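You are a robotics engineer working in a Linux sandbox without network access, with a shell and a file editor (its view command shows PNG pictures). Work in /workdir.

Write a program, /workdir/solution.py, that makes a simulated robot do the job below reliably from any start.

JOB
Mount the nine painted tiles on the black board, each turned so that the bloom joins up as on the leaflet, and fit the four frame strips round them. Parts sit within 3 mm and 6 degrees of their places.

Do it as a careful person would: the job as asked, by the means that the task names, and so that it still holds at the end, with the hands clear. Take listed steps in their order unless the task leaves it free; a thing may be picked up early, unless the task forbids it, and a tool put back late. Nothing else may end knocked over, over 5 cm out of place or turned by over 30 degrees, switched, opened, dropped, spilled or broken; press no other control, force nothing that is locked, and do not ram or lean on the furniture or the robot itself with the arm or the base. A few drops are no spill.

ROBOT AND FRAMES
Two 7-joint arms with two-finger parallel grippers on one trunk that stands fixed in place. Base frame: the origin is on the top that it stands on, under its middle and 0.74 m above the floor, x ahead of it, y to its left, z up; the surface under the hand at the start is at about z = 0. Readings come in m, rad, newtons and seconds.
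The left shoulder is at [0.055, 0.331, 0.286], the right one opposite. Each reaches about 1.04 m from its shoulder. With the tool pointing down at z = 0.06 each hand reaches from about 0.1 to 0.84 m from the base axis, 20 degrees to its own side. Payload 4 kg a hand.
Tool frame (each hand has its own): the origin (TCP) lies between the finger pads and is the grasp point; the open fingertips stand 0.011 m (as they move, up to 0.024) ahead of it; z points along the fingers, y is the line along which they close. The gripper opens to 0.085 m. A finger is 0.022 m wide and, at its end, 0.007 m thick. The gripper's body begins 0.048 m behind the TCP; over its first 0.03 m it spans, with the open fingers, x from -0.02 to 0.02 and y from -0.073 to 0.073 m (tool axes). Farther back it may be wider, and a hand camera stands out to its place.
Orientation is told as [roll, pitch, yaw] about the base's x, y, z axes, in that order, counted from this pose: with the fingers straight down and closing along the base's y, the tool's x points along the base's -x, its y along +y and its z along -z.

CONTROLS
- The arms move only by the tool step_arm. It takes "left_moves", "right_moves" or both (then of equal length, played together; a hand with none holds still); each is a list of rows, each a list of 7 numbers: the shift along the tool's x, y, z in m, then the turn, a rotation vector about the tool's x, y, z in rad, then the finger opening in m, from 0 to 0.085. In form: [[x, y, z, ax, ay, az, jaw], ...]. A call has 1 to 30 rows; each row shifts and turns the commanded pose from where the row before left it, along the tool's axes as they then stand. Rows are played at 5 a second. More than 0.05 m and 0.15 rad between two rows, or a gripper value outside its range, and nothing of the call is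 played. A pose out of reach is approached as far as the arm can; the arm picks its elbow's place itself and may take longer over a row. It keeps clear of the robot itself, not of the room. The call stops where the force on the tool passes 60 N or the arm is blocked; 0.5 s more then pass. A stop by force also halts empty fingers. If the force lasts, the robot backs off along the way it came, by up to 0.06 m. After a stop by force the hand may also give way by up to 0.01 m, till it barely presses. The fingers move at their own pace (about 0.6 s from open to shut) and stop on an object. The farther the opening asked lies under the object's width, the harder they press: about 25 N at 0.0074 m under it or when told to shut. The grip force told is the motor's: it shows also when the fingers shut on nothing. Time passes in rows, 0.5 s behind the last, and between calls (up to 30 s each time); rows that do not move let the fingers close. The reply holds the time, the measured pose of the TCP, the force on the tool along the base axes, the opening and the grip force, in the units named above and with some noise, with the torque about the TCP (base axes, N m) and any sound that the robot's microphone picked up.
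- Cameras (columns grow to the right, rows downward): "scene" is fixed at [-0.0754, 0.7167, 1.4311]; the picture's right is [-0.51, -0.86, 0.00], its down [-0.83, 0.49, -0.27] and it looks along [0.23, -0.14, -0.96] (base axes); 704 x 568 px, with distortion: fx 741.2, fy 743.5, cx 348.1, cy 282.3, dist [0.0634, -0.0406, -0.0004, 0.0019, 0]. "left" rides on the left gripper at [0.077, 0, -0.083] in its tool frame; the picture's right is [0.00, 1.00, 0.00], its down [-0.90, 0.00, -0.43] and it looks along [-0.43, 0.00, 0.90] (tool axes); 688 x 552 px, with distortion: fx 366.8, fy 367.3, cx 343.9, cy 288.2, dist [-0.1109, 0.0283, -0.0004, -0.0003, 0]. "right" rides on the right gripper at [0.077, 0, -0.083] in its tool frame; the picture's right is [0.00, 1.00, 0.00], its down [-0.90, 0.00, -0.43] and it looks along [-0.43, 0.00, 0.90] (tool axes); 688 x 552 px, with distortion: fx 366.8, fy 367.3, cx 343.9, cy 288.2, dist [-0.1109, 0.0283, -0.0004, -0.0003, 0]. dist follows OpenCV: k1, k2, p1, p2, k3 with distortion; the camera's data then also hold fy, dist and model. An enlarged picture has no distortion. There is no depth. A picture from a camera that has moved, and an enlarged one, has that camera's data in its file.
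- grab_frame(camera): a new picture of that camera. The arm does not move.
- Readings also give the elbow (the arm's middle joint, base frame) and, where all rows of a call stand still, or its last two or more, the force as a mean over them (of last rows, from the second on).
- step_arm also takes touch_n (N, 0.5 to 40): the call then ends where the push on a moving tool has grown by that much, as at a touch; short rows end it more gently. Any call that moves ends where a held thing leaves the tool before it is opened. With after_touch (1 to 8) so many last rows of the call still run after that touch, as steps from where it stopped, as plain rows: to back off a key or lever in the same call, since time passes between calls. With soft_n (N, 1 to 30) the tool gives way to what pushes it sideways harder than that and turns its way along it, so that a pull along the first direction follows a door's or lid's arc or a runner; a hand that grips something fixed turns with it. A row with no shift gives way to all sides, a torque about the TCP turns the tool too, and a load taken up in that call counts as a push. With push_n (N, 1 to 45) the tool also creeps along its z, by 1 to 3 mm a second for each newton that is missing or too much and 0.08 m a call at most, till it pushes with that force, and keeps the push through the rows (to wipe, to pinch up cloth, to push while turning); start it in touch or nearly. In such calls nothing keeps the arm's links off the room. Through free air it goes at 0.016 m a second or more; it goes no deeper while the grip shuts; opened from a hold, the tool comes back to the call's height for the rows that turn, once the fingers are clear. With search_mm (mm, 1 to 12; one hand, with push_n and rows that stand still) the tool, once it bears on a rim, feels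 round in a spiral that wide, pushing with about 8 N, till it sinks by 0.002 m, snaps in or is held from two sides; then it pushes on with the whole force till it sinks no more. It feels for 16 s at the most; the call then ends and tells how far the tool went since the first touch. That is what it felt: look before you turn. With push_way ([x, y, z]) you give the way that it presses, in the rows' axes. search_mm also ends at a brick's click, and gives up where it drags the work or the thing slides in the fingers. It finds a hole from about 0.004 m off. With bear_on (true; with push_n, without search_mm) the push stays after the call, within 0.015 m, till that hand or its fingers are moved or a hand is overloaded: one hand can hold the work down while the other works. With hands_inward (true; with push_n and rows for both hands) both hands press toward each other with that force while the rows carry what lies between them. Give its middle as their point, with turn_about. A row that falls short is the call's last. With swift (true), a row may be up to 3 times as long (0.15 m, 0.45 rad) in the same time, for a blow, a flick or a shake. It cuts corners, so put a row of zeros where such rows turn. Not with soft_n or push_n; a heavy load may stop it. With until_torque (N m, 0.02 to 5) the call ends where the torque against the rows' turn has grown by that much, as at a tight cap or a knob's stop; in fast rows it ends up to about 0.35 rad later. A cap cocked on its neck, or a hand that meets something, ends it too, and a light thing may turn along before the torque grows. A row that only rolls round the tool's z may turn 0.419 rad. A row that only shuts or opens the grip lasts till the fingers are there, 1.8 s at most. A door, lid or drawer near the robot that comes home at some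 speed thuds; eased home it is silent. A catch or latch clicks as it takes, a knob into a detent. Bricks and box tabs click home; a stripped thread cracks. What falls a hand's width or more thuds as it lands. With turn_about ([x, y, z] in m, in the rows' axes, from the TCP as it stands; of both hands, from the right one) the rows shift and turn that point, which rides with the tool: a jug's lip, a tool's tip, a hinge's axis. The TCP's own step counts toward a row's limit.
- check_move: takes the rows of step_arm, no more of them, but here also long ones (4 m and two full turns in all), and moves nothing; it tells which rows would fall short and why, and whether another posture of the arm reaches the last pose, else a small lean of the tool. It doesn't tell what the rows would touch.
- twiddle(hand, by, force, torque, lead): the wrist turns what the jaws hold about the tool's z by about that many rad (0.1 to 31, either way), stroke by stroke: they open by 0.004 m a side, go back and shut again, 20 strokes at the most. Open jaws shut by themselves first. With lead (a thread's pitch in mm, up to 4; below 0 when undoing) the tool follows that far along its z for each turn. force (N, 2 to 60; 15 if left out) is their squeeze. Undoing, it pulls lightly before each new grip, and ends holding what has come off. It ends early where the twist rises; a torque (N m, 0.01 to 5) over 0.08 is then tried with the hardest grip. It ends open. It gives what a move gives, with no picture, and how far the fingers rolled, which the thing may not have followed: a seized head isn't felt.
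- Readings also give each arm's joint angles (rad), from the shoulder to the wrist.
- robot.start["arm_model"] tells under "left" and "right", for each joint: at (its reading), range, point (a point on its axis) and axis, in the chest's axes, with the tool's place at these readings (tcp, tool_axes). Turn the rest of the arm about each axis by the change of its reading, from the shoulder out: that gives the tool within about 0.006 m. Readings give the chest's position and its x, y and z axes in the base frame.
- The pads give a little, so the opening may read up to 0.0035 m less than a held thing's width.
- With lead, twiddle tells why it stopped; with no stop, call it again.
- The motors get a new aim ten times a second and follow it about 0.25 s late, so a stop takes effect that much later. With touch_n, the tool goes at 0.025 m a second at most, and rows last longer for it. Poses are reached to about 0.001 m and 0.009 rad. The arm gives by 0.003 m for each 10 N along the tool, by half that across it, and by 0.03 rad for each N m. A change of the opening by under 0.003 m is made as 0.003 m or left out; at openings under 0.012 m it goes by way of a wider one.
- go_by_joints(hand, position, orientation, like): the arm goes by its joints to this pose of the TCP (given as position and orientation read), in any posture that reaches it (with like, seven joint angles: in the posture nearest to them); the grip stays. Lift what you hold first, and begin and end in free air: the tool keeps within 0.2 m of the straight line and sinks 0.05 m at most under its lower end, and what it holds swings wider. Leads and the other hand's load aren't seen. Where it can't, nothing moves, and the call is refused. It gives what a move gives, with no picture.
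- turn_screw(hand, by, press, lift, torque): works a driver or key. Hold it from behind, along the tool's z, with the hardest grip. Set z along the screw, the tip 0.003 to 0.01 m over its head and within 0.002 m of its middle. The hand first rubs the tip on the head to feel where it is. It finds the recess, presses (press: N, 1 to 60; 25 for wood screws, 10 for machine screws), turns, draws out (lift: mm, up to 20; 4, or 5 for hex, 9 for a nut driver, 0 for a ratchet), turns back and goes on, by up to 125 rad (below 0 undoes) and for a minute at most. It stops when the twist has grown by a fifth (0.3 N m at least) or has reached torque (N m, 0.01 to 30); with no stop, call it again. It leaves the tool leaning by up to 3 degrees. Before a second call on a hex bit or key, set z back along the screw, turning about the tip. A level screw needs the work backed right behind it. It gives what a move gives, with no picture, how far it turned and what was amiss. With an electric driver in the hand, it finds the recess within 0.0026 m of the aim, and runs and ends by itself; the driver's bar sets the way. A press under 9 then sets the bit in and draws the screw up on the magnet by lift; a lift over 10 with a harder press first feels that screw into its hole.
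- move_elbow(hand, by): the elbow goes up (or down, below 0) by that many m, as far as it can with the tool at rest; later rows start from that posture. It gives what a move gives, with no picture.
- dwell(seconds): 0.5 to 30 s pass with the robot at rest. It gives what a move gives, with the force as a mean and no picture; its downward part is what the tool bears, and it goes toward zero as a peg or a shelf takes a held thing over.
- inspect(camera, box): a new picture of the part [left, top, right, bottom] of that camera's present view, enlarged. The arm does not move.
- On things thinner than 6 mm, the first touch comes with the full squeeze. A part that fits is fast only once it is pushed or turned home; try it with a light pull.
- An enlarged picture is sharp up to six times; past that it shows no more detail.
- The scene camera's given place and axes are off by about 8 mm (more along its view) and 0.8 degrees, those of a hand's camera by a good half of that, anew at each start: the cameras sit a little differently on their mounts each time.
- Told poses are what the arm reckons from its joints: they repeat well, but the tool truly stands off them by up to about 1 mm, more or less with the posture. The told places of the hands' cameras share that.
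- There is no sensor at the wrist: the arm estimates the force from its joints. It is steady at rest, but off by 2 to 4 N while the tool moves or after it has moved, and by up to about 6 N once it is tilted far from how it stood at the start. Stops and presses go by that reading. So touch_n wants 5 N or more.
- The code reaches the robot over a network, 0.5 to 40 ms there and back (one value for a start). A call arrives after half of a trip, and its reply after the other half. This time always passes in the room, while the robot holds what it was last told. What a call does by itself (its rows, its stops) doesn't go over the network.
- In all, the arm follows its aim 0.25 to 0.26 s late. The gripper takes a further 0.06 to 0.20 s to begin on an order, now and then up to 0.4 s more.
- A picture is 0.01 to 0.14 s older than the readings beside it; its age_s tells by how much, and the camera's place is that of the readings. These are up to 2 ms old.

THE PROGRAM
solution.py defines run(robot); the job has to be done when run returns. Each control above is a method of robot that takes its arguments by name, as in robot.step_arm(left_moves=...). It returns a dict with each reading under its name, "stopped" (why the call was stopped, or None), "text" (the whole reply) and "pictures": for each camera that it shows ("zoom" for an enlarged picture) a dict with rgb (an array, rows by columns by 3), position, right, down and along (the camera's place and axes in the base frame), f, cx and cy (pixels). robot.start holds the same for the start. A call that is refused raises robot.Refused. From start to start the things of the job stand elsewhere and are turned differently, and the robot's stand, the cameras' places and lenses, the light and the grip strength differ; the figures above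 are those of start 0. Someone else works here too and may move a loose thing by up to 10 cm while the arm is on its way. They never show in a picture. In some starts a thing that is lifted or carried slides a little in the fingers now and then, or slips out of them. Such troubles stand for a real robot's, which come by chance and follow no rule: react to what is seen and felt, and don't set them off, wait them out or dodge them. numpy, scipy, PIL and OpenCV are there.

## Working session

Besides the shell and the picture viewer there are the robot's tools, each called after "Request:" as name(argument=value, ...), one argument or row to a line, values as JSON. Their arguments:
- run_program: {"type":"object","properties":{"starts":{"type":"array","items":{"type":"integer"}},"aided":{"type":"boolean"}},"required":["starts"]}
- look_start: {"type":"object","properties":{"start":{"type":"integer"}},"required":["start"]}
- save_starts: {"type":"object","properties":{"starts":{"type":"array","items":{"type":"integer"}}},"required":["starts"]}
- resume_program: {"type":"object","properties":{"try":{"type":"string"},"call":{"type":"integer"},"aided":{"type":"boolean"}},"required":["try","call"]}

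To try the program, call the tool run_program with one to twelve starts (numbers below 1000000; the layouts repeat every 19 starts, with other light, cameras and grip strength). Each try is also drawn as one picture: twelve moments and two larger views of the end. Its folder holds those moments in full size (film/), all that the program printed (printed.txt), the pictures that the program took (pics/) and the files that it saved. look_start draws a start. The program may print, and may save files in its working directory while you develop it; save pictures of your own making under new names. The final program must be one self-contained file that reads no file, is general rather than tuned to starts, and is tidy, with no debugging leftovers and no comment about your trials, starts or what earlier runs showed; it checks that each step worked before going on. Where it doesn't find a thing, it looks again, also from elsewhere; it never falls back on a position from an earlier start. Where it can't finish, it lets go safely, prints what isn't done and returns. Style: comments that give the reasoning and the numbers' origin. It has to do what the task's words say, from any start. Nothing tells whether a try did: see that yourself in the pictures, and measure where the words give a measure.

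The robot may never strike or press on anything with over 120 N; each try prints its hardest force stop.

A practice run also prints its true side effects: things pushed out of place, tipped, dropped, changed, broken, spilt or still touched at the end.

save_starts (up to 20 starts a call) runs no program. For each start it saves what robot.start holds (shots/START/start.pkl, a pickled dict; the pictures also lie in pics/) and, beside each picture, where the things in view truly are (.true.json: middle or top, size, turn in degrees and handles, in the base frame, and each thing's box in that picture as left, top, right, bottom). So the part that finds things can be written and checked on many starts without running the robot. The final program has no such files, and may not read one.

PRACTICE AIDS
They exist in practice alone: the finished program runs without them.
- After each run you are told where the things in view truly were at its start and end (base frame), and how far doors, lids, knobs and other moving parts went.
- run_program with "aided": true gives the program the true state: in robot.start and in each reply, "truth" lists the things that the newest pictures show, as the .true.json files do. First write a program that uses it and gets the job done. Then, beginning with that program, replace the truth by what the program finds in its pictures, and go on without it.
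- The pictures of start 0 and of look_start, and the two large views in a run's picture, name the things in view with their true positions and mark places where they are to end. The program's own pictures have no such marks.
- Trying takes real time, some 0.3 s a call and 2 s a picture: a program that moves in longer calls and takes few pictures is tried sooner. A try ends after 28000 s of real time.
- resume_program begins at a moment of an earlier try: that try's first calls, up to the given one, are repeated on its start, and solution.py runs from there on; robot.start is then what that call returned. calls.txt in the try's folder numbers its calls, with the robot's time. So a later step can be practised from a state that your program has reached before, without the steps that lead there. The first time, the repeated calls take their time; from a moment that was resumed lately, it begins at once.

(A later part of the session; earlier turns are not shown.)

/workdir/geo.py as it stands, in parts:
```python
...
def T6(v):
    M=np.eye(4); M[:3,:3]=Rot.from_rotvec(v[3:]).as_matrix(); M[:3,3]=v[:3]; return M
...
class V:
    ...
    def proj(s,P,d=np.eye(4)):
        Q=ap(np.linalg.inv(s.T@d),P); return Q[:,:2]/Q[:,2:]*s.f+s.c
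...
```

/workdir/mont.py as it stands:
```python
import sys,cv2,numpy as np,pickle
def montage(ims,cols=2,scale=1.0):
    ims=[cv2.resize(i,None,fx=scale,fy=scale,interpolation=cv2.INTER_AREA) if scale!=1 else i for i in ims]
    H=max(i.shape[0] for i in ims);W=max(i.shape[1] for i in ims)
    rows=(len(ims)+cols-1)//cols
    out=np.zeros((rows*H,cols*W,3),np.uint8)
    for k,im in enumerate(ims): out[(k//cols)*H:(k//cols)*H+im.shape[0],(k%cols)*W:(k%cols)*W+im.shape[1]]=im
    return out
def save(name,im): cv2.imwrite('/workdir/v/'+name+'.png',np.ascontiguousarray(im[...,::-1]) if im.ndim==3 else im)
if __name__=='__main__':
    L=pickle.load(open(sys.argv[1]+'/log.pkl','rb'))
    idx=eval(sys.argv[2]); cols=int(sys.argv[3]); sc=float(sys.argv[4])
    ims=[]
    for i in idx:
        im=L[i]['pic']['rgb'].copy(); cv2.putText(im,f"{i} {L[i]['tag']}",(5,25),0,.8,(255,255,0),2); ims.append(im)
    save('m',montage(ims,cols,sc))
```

Request:
run_program(
  starts=[22,43,63,84,104,126,146,167],
  aided=true,
)

```text
start 22: the program ran to its end; ended at 48 s after 50 calls; force stops 0; side effects: none; picture: runs/007_start22/film.png
truly, at the start (base frame, m): black mounting board middle [0.368, -0.01, 0.018], turned -90.0 degrees; blue bloom tile middle [0.363, 0.353, 0.01], turned 162.0 degrees; purple bloom tile middle [0.255, 0.326, 0.01], turned 16.0 degrees; pink bloom tile middle [0.496, 0.369, 0.01], turned -110.0 degrees; teal bloom tile middle [0.444, 0.251, 0.01], turned -73.0 degrees; white bloom tile middle [0.166, 0.259, 0.01], turned -131.0 degrees; red bloom tile middle [0.128, 0.111, 0.01], turned 174.0 degrees; green bloom tile middle [0.349, 0.269, 0.01], turned 96.0 degrees; yellow bloom tile middle [0.33, 0.171, 0.01], turned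 163.0 degrees; orange bloom tile middle [0.424, 0.16, 0.01], turned -38.0 degrees; oak frame strip middle [0.436, -0.18, 0.011], turned 172.0 degrees; oak frame strip middle [0.362, -0.237, 0.011], turned -179.0 degrees; oak frame strip middle [0.302, -0.298, 0.011], turned -9.0 degrees; oak frame strip middle [0.386, -0.44, 0.011], turned -168.0 degrees; leaflet middle [0.677, 0.006, 0.133], turned -89.0 degrees; painted clock face middle [0.358, -0.535, 0.048], turned -90.0 degrees
truly, at the end (base frame, m): black mounting board middle [0.368, -0.01, 0.018], turned -90.0 degrees; blue bloom tile middle [0.363, 0.353, 0.01], turned 162.0 degrees; purple bloom tile middle [0.255, 0.326, 0.01], turned 16.0 degrees; pink bloom tile middle [0.496, 0.369, 0.01], turned -110.0 degrees; teal bloom tile middle [0.444, 0.251, 0.01], turned -73.0 degrees; white bloom tile middle [0.166, 0.259, 0.01], turned -131.0 degrees; red bloom tile middle [0.128, 0.111, 0.01], turned 174.0 degrees; green bloom tile middle [0.349, 0.269, 0.01], turned 96.0 degrees; yellow bloom tile middle [0.33, 0.171, 0.01], turned 163.0 degrees; orange bloom tile middle [0.424, 0.16, 0.01], turned -38.0 degrees; oak frame strip middle [0.436, -0.18, 0.011], turned 172.0 degrees; oak frame strip middle [0.362, -0.237, 0.011], turned -179.0 degrees; oak frame strip middle [0.302, -0.298, 0.011], turned -9.0 degrees; oak frame strip middle [0.386, -0.44, 0.011], turned -168.0 degrees; painted clock face middle [0.358, -0.535, 0.048], turned -90.0 degrees; face rest middle [0.358, -0.535, 0.023], turned -90.0 degrees

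start 43: the program ran to its end; ended at 49 s after 50 calls; force stops 0; side effects: none; picture: runs/007_start43/film.png
truly, at the start (base frame, m): black mounting board middle [0.242, -0.081, 0.018], turned 177.0 degrees; blue bloom tile middle [0.323, 0.298, 0.01], turned 93.0 degrees; purple bloom tile middle [0.538, 0.349, 0.01], turned 34.0 degrees; pink bloom tile middle [0.087, 0.195, 0.01], turned 109.0 degrees; teal bloom tile middle [0.439, -0.136, 0.01], turned -105.0 degrees; white bloom tile middle [0.436, 0.203, 0.01], turned 33.0 degrees; red bloom tile middle [0.522, 0.031, 0.01], turned 170.0 degrees; green bloom tile middle [0.222, 0.369, 0.01], turned -177.0 degrees; yellow bloom tile middle [0.259, 0.181, 0.01], turned 93.0 degrees; orange bloom tile middle [0.269, 0.099, 0.01], turned -87.0 degrees; oak frame strip middle [0.349, -0.247, 0.011], turned 1.0 degrees; oak frame strip middle [0.366, -0.29, 0.011], turned 177.0 degrees; oak frame strip middle [0.358, -0.339, 0.011], turned -1.0 degrees; oak frame strip middle [0.399, -0.395, 0.011], turned -173.0 degrees; leaflet middle [0.671, -0.09, 0.133], turned -89.0 degrees
truly, at the end (base frame, m): black mounting board middle [0.242, -0.081, 0.018], turned 177.0 degrees; blue bloom tile middle [0.323, 0.298, 0.01], turned 93.0 degrees; purple bloom tile middle [0.538, 0.349, 0.01], turned 34.0 degrees; pink bloom tile middle [0.087, 0.195, 0.01], turned 109.0 degrees; teal bloom tile middle [0.439, -0.136, 0.01], turned -105.0 degrees; white bloom tile middle [0.436, 0.203, 0.01], turned 33.0 degrees; red bloom tile middle [0.522, 0.031, 0.01], turned 170.0 degrees; green bloom tile middle [0.222, 0.369, 0.01], turned -177.0 degrees; yellow bloom tile middle [0.259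, 0.181, 0.01], turned 93.0 degrees; orange bloom tile middle [0.269, 0.099, 0.01], turned -87.0 degrees; oak frame strip middle [0.349, -0.247, 0.011], turned 1.0 degrees; oak frame strip middle [0.366, -0.29, 0.011], turned 177.0 degrees; oak frame strip middle [0.358, -0.339, 0.011], turned -1.0 degrees; oak frame strip middle [0.399, -0.395, 0.011], turned -173.0 degrees; painted clock face middle [0.358, -0.585, 0.048], turned -90.0 degrees; face rest middle [0.358, -0.585, 0.023], turned -90.0 degrees

start 63: the program ran to its end; ended at 49 s after 50 calls; force stops 0; side effects: none; picture: runs/007_start63/film.png
truly, at the start (base frame, m): black mounting board middle [0.4, -0.069, 0.018], turned -93.0 degrees; blue bloom tile middle [0.392, 0.267, 0.01], turned -48.0 degrees; purple bloom tile middle [0.538, 0.313, 0.01], turned 84.0 degrees; pink bloom tile middle [0.296, 0.309, 0.01], turned 17.0 degrees; teal bloom tile middle [0.276, 0.192, 0.01], turned -24.0 degrees; white bloom tile middle [0.083, 0.148, 0.01], turned 140.0 degrees; red bloom tile middle [0.294, 0.407, 0.01], turned -179.0 degrees; yellow bloom tile middle [0.425, 0.368, 0.01], turned 64.0 degrees; orange bloom tile middle [0.165, 0.289, 0.01], turned -144.0 degrees; oak frame strip middle [0.306, -0.23, 0.011], turned 0.0 degrees; oak frame strip middle [0.338, -0.298, 0.011], turned -177.0 degrees; oak frame strip middle [0.385, -0.364, 0.011], turned 175.0 degrees; oak frame strip middle [0.413, -0.479, 0.011], turned -169.0 degrees; leaflet middle [0.668, -0.024, 0.133], turned -94.0 degrees
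truly, at the end (base frame, m): black mounting board middle [0.4, -0.069, 0.018], turned -93.0 degrees; blue bloom tile middle [0.392, 0.267, 0.01], turned -48.0 degrees; purple bloom tile middle [0.538, 0.313, 0.01], turned 84.0 degrees; pink bloom tile middle [0.296, 0.309, 0.01], turned 17.0 degrees; teal bloom tile middle [0.276, 0.192, 0.01], turned -24.0 degrees; white bloom tile middle [0.083, 0.148, 0.01], turned 140.0 degrees; green bloom tile middle [0.211, 0.054, 0.01], turned -19.0 degrees; yellow bloom tile middle [0.425, 0.368, 0.01], turned 64.0 degrees; oak frame strip middle [0.306, -0.23, 0.011], turned 0.0 degrees; oak frame strip middle [0.338, -0.298, 0.011], turned -177.0 degrees; oak frame strip middle [0.385, -0.364, 0.011], turned 175.0 degrees; oak frame strip middle [0.413, -0.479, 0.011], turned -169.0 degrees; painted clock face middle [0.358, -0.585, 0.048], turned -90.0 degrees; face rest middle [0.358, -0.585, 0.023], turned -90.0 degrees

start 84: the program ran to its end; ended at 49 s after 50 calls; force stops 0; side effects: none; picture: runs/007_start84/film.png
truly, at the start (base frame, m): black mounting board middle [0.389, -0.001, 0.018], turned -89.0 degrees; blue bloom tile middle [0.136, 0.129, 0.01], turned 11.0 degrees; purple bloom tile middle [0.464, 0.42, 0.01], turned 11.0 degrees; pink bloom tile middle [0.251, 0.185, 0.01], turned -91.0 degrees; teal bloom tile middle [0.526, 0.322, 0.01], turned -116.0 degrees; white bloom tile middle [0.5, 0.19, 0.01], turned 80.0 degrees; red bloom tile middle [0.268, 0.363, 0.01], turned 31.0 degrees; green bloom tile middle [0.189, -0.021, 0.01], turned 174.0 degrees; yellow bloom tile middle [0.416, 0.315, 0.01], turned 2.0 degrees; orange bloom tile middle [0.142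, 0.259, 0.01], turned -173.0 degrees; oak frame strip middle [0.427, -0.175, 0.011], turned -4.0 degrees; oak frame strip middle [0.375, -0.228, 0.011], turned -179.0 degrees; oak frame strip middle [0.418, -0.28, 0.011], turned -4.0 degrees; oak frame strip middle [0.315, -0.406, 0.011], turned -167.0 degrees; leaflet middle [0.679, -0.115, 0.133], turned -88.0 degrees
truly, at the end (base frame, m): black mounting board middle [0.389, -0.001, 0.018], turned -89.0 degrees; blue bloom tile middle [0.136, 0.129, 0.01], turned 11.0 degrees; purple bloom tile middle [0.464, 0.42, 0.01], turned 11.0 degrees; pink bloom tile middle [0.251, 0.185, 0.01], turned -91.0 degrees; teal bloom tile middle [0.526, 0.322, 0.01], turned -116.0 degrees; white bloom tile middle [0.5, 0.19, 0.01], turned 80.0 degrees; red bloom tile middle [0.268, 0.363, 0.01], turned 31.0 degrees; green bloom tile middle [0.189, -0.021, 0.01], turned 174.0 degrees; yellow bloom tile middle [0.416, 0.315, 0.01], turned 2.0 degrees; orange bloom tile middle [0.142, 0.259, 0.01], turned -173.0 degrees; oak frame strip middle [0.427, -0.175, 0.011], turned -4.0 degrees; oak frame strip middle [0.375, -0.228, 0.011], turned -179.0 degrees; oak frame strip middle [0.418, -0.28, 0.011], turned -4.0 degrees; oak frame strip middle [0.315, -0.406, 0.011], turned -167.0 degrees; painted clock face middle [0.358, -0.535, 0.048], turned -90.0 degrees; face rest middle [0.358, -0.535, 0.023], turned -90.0 degrees
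left [ 0.3   0.05  0.33 -0.52  0.35  0.  ] [ 11.  24.   1.  73. -54.  -4.] [3.061, -0.681, 1.689, 1.452, 0.442, 1.775, 2.241] [0.32, 0.3381, 0.6168] None left hand would fall short: row 3 (row 3: joint 1 at its end (1 is at the shoulder); short by 0.028 m and 0.087 rad; another posture of the arm reaches the last pose)

start 104: the program ran to its end; ended at 56 s after 51 calls; force stops 0; side effects: none; picture: runs/007_start104/film.png
truly, at the start (base frame, m): black mounting board middle [0.245, 0.148, 0.018], turned 7.0 degrees; blue bloom tile middle [0.436, 0.453, 0.01], turned -159.0 degrees; purple bloom tile middle [0.561, 0.521, 0.01], turned -31.0 degrees; pink bloom tile middle [0.169, 0.421, 0.01], turned 22.0 degrees; teal bloom tile middle [0.517, 0.331, 0.01], turned 169.0 degrees; white bloom tile middle [0.141, 0.562, 0.01], turned 105.0 degrees; red bloom tile middle [0.319, 0.586, 0.01], turned 91.0 degrees; green bloom tile middle [0.357, 0.439, 0.01], turned 91.0 degrees; yellow bloom tile middle [0.438, 0.355, 0.01], turned 170.0 degrees; orange bloom tile middle [0.638, 0.397, 0.01], turned 138.0 degrees; oak frame strip middle [0.357, -0.171, 0.011], turned -19.0 degrees; oak frame strip middle [0.304, -0.049, 0.011], turned -5.0 degrees; oak frame strip middle [0.473, 0.106, 0.011], turned -94.0 degrees; oak frame strip middle [0.352, -0.285, 0.011], turned -4.0 degrees; leaflet middle [0.642, 0.024, 0.133], turned -100.0 degrees
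truly, at the end (base frame, m): black mounting board middle [0.245, 0.148, 0.018], turned 7.0 degrees; blue bloom tile middle [0.436, 0.453, 0.01], turned -159.0 degrees; purple bloom tile middle [0.561, 0.521, 0.01], turned -31.0 degrees; pink bloom tile middle [0.169, 0.421, 0.01], turned 22.0 degrees; teal bloom tile middle [0.517, 0.331, 0.01], turned 169.0 degrees; white bloom tile middle [0.141, 0.562, 0.01], turned 105.0 degrees; red bloom tile middle [0.319, 0.586, 0.01], turned 91.0 degrees; green bloom tile middle [0.357, 0.439, 0.01], turned 91.0 degrees; yellow bloom tile middle [0.438, 0.355, 0.01], turned 170.0 degrees; orange bloom tile middle [0.638, 0.397, 0.01], turned 138.0 degrees; oak frame strip middle [0.357, -0.171, 0.011], turned -19.0 degrees; oak frame strip middle [0.304, -0.049, 0.011], turned -5.0 degrees; oak frame strip middle [0.473, 0.106, 0.011], turned -94.0 degrees; oak frame strip middle [0.352, -0.285, 0.011], turned -4.0 degrees; painted clock face middle [0.358, -0.385, 0.048], turned -90.0 degrees; clock movement middle [0.268, -0.775, 0.025], turned -84.0 degrees

start 126: the program ran to its end; ended at 57 s after 51 calls; force stops 0; side effects: none; picture: runs/007_start126/film.png
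truly, at the start (base frame, m): black mounting board middle [0.234, 0.129, 0.018], turned -98.0 degrees; blue bloom tile middle [0.232, 0.333, 0.01], turned 65.0 degrees; purple bloom tile middle [0.371, 0.443, 0.01], turned 118.0 degrees; pink bloom tile middle [0.268, 0.458, 0.01], turned -159.0 degrees; teal bloom tile middle [0.447, 0.291, 0.01], turned -115.0 degrees; white bloom tile middle [0.268, 0.556, 0.01], turned 5.0 degrees; red bloom tile middle [0.494, 0.414, 0.01], turned 165.0 degrees; green bloom tile middle [0.076, 0.445, 0.01], turned 150.0 degrees; yellow bloom tile middle [0.36, 0.585, 0.01], turned 70.0 degrees; orange bloom tile middle [0.616, 0.461, 0.01], turned 136.0 degrees; oak frame strip middle [0.358, -0.035, 0.011], turned 0.0 degrees; oak frame strip middle [0.348, -0.077, 0.011], turned 0.0 degrees; oak frame strip middle [0.406, -0.124, 0.011], turned -4.0 degrees; oak frame strip middle [0.315, -0.231, 0.011], turned 148.0 degrees; leaflet middle [0.63, 0.135, 0.133], turned -84.0 degrees
truly, at the end (base frame, m): black mounting board middle [0.234, 0.129, 0.018], turned -98.0 degrees; blue bloom tile middle [0.232, 0.333, 0.01], turned 65.0 degrees; purple bloom tile middle [0.371, 0.443, 0.01], turned 118.0 degrees; pink bloom tile middle [0.268, 0.458, 0.01], turned -159.0 degrees; teal bloom tile middle [0.447, 0.291, 0.01], turned -115.0 degrees; white bloom tile middle [0.268, 0.556, 0.01], turned 5.0 degrees; red bloom tile middle [0.494, 0.414, 0.01], turned 165.0 degrees; green bloom tile middle [0.076, 0.445, 0.01], turned 150.0 degrees; yellow bloom tile middle [0.36, 0.585, 0.01], turned 70.0 degrees; orange bloom tile middle [0.616, 0.461, 0.01], turned 136.0 degrees; oak frame strip middle [0.358, -0.035, 0.011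], turned 0.0 degrees; oak frame strip middle [0.348, -0.077, 0.011], turned 0.0 degrees; oak frame strip middle [0.406, -0.124, 0.011], turned -4.0 degrees; oak frame strip middle [0.315, -0.231, 0.011], turned 148.0 degrees; painted clock face middle [0.358, -0.385, 0.048], turned -90.0 degrees; clock movement middle [0.268, -0.775, 0.025], turned -84.0 degrees

start 146: the program ran to its end; ended at 49 s after 50 calls; force stops 0; side effects: none; picture: runs/007_start146/film.png
truly, at the start (base frame, m): black mounting board middle [0.392, 0.033, 0.018], turned 170.0 degrees; blue bloom tile middle [0.369, 0.483, 0.01], turned -13.0 degrees; purple bloom tile middle [0.551, 0.28, 0.01], turned -117.0 degrees; pink bloom tile middle [0.158, 0.206, 0.01], turned -94.0 degrees; teal bloom tile middle [0.145, 0.042, 0.01], turned -120.0 degrees; white bloom tile middle [0.084, 0.425, 0.01], turned 141.0 degrees; red bloom tile middle [0.284, 0.258, 0.01], turned 80.0 degrees; green bloom tile middle [0.315, 0.394, 0.01], turned -17.0 degrees; yellow bloom tile middle [0.414, 0.324, 0.01], turned -64.0 degrees; orange bloom tile middle [0.186, 0.333, 0.01], turned -17.0 degrees; oak frame strip middle [0.348, -0.172, 0.011], turned -175.0 degrees; oak frame strip middle [0.43, -0.409, 0.011], turned 177.0 degrees; oak frame strip middle [0.24, -0.24, 0.011], turned 5.0 degrees; oak frame strip middle [0.437, -0.32, 0.011], turned 175.0 degrees; leaflet middle [0.662, -0.037, 0.133], turned -90.0 degrees
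truly, at the end (base frame, m): black mounting board middle [0.392, 0.033, 0.018], turned 170.0 degrees; blue bloom tile middle [0.369, 0.483, 0.01], turned -13.0 degrees; purple bloom tile middle [0.551, 0.28, 0.01], turned -117.0 degrees; pink bloom tile middle [0.158, 0.206, 0.01], turned -94.0 degrees; teal bloom tile middle [0.145, 0.042, 0.01], turned -120.0 degrees; red bloom tile middle [0.284, 0.258, 0.01], turned 80.0 degrees; green bloom tile middle [0.315, 0.394, 0.01], turned -17.0 degrees; yellow bloom tile middle [0.414, 0.324, 0.01], turned -64.0 degrees; orange bloom tile middle [0.186, 0.333, 0.01], turned -17.0 degrees; oak frame strip middle [0.348, -0.172, 0.011], turned -175.0 degrees; oak frame strip middle [0.43, -0.409, 0.011], turned 177.0 degrees; oak frame strip middle [0.24, -0.24, 0.011], turned 5.0 degrees; oak frame strip middle [0.437, -0.32, 0.011], turned 175.0 degrees; painted clock face middle [0.358, -0.485, 0.048], turned -90.0 degrees; face rest middle [0.358, -0.485, 0.023], turned -90.0 degrees; clock movement middle [0.268, -0.875, 0.025], turned -84.0 degrees
left [ 0.3   0.05  0.33 -0.52  0.35  0.  ] [ 13.  24.   0.  76. -50. -12.] [3.058, -0.817, 1.497, 1.45, 0.555, 1.85, 2.08] [0.362, 0.344, 0.5791] None left hand would fall short: row 3 (row 3: joint 1 at its end (1 is at the shoulder); short by 0.028 m and 0.105 rad; another posture of the arm reaches the last pose)

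start 167: the program ran to its end; ended at 50 s after 50 calls; force stops 0; side effects: none; picture: runs/007_start167/film.png
truly, at the start (base frame, m): black mounting board middle [0.38, -0.058, 0.018], turned -88.0 degrees; blue bloom tile middle [0.416, 0.307, 0.01], turned 63.0 degrees; purple bloom tile middle [0.159, 0.389, 0.01], turned -15.0 degrees; pink bloom tile middle [0.141, 0.044, 0.01], turned -78.0 degrees; teal bloom tile middle [0.515, 0.235, 0.01], turned 105.0 degrees; white bloom tile middle [0.298, 0.311, 0.01], turned -34.0 degrees; red bloom tile middle [0.387, 0.139, 0.01], turned 33.0 degrees; green bloom tile middle [0.296, 0.153, 0.01], turned 87.0 degrees; yellow bloom tile middle [0.217, 0.193, 0.01], turned 65.0 degrees; orange bloom tile middle [0.12, 0.215, 0.01], turned 2.0 degrees; oak frame strip middle [0.415, -0.227, 0.011], turned -6.0 degrees; oak frame strip middle [0.368, -0.314, 0.011], turned -177.0 degrees; oak frame strip middle [0.248, -0.499, 0.011], turned -6.0 degrees; oak frame strip middle [0.308, -0.374, 0.011], turned 174.0 degrees; leaflet middle [0.668, -0.076, 0.133], turned -90.0 degrees; painted clock face middle [0.358, -0.585, 0.048], turned -90.0 degrees
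truly, at the end (base frame, m): black mounting board middle [0.38, -0.058, 0.018], turned -88.0 degrees; blue bloom tile middle [0.416, 0.307, 0.01], turned 63.0 degrees; purple bloom tile middle [0.159, 0.389, 0.01], turned -15.0 degrees; pink bloom tile middle [0.141, 0.044, 0.01], turned -78.0 degrees; teal bloom tile middle [0.515, 0.235, 0.01], turned 105.0 degrees; white bloom tile middle [0.298, 0.311, 0.01], turned -34.0 degrees; red bloom tile middle [0.387, 0.139, 0.01], turned 33.0 degrees; green bloom tile middle [0.296, 0.153, 0.01], turned 87.0 degrees; yellow bloom tile middle [0.217, 0.193, 0.01], turned 65.0 degrees; orange bloom tile middle [0.12, 0.215, 0.01], turned 2.0 degrees; oak frame strip middle [0.415, -0.227, 0.011], turned -6.0 degrees; oak frame strip middle [0.368, -0.314, 0.011], turned -177.0 degrees; oak frame strip middle [0.248, -0.499, 0.011], turned -6.0 degrees; oak frame strip middle [0.308, -0.374, 0.011], turned 174.0 degrees; painted clock face middle [0.358, -0.585, 0.048], turned -90.0 degrees; face rest middle [0.358, -0.585, 0.023], turned -90.0 degrees
```

```bash
cd /workdir; cat > leaf0.py <<'E'
from geo import *
L=pickle.load(open('runs/003_start7/log.pkl','rb'))
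v=V(L[0]['pictures']['zoom']); v2=V(L[2]['pictures']['right']); v3=V(L[1]['pictures']['zoom'])
d=T6(np.array([2.76,3.49,2.54,2.22,-0.41,2.34])*1e-3)
def ray(v,uv):
    T=v.T@d; r=T[:3,:3]@np.r_[(np.array(uv)-v.c)/v.f,1]; return T[:3,3],r/np.linalg.norm(r)
c=np.array([[93.5,54],[507,51.5],[592,438],[114.5,445]])
K=np.array([[v.f,0,v.c[0]],[0,v.f,v.c[1]],[0,0,1]])
L2=pickle.load(open('runs/004_start7/log.pkl','rb')); v4=V(L2[11]['pic'])
def tri(*obs):
    A=0;b=0
    for v,uv in obs:
        o,r=ray(v,uv); P=np.eye(3)-np.outer(r,r); A=A+P;b=b+P@o
    return np.linalg.solve(A,b)
print('bottom corners',tri((v,c[0]),(v4,(154.5,497.5))),tri((v,c[1]),(v4,(285.5,497.5))))
print('card corners',tri((v3,(19,27)),(v4,(82,481))),tri((v3,(625,22)),(v4,(615,480))))
ims=[]
for lean in (30,):
  for vv in (v3,v2):
    a=np.radians(lean); U,W=np.meshgrid(np.arange(-230,230,.5),np.arange(320,-20,-.5))
    P=np.c_[0.663-0.0965+W.ravel()*1e-3*np.sin(a),-0.066-U.ravel()*1e-3,W.ravel()*1e-3*np.cos(a)]
    uv=vv.proj(P,d).reshape(*U.shape,2).astype(np.float32); ims.append(cv2.remap(vv.rgb,uv[...,0],uv[...,1],1))
save('m',montage(ims,2,.75))
def res(x):
    yaw,lean,s=x[3:6]; e1=np.array([np.sin(yaw),-np.cos(yaw),0]); e2=np.array([np.cos(yaw)*np.sin(lean),np.sin(yaw)*np.sin(lean),np.cos(lean)])
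    P=np.array([x[:3]+s/2*(a*e1+b*e2) for a,b in((1,-1),(-1,-1),(1,1))])
    return np.r_[(v.proj(P,d)-c[[0,1,3]]).ravel(),(v4.proj(P[:2],d)-[(154.5,497.5),(285.5,497.5)]).ravel()]
s=least_squares(res,[.6,-.16,.06,0,.5,.1]); print(s.x,np.degrees(s.x[3:5]),s.fun)
E
python3 leaf0.py
```

```text
bottom corners [ 0.5748167  -0.21902835  0.01603891] [ 0.57441399 -0.11599698  0.01640757]
card corners [ 0.5706608  -0.27685766  0.00368315] [0.56826237 0.14356023 0.0049666 ]
[ 0.60071096 -0.16789011  0.0603787   0.00093464  0.53404951  0.10311513] [ 0.05355079 30.59878319] [ 0.04308376 -0.11142255  0.23583463  0.45984099  0.39568953  0.07037213
 -1.27089129 -0.51128192 -1.05846081 -0.85643334]
```

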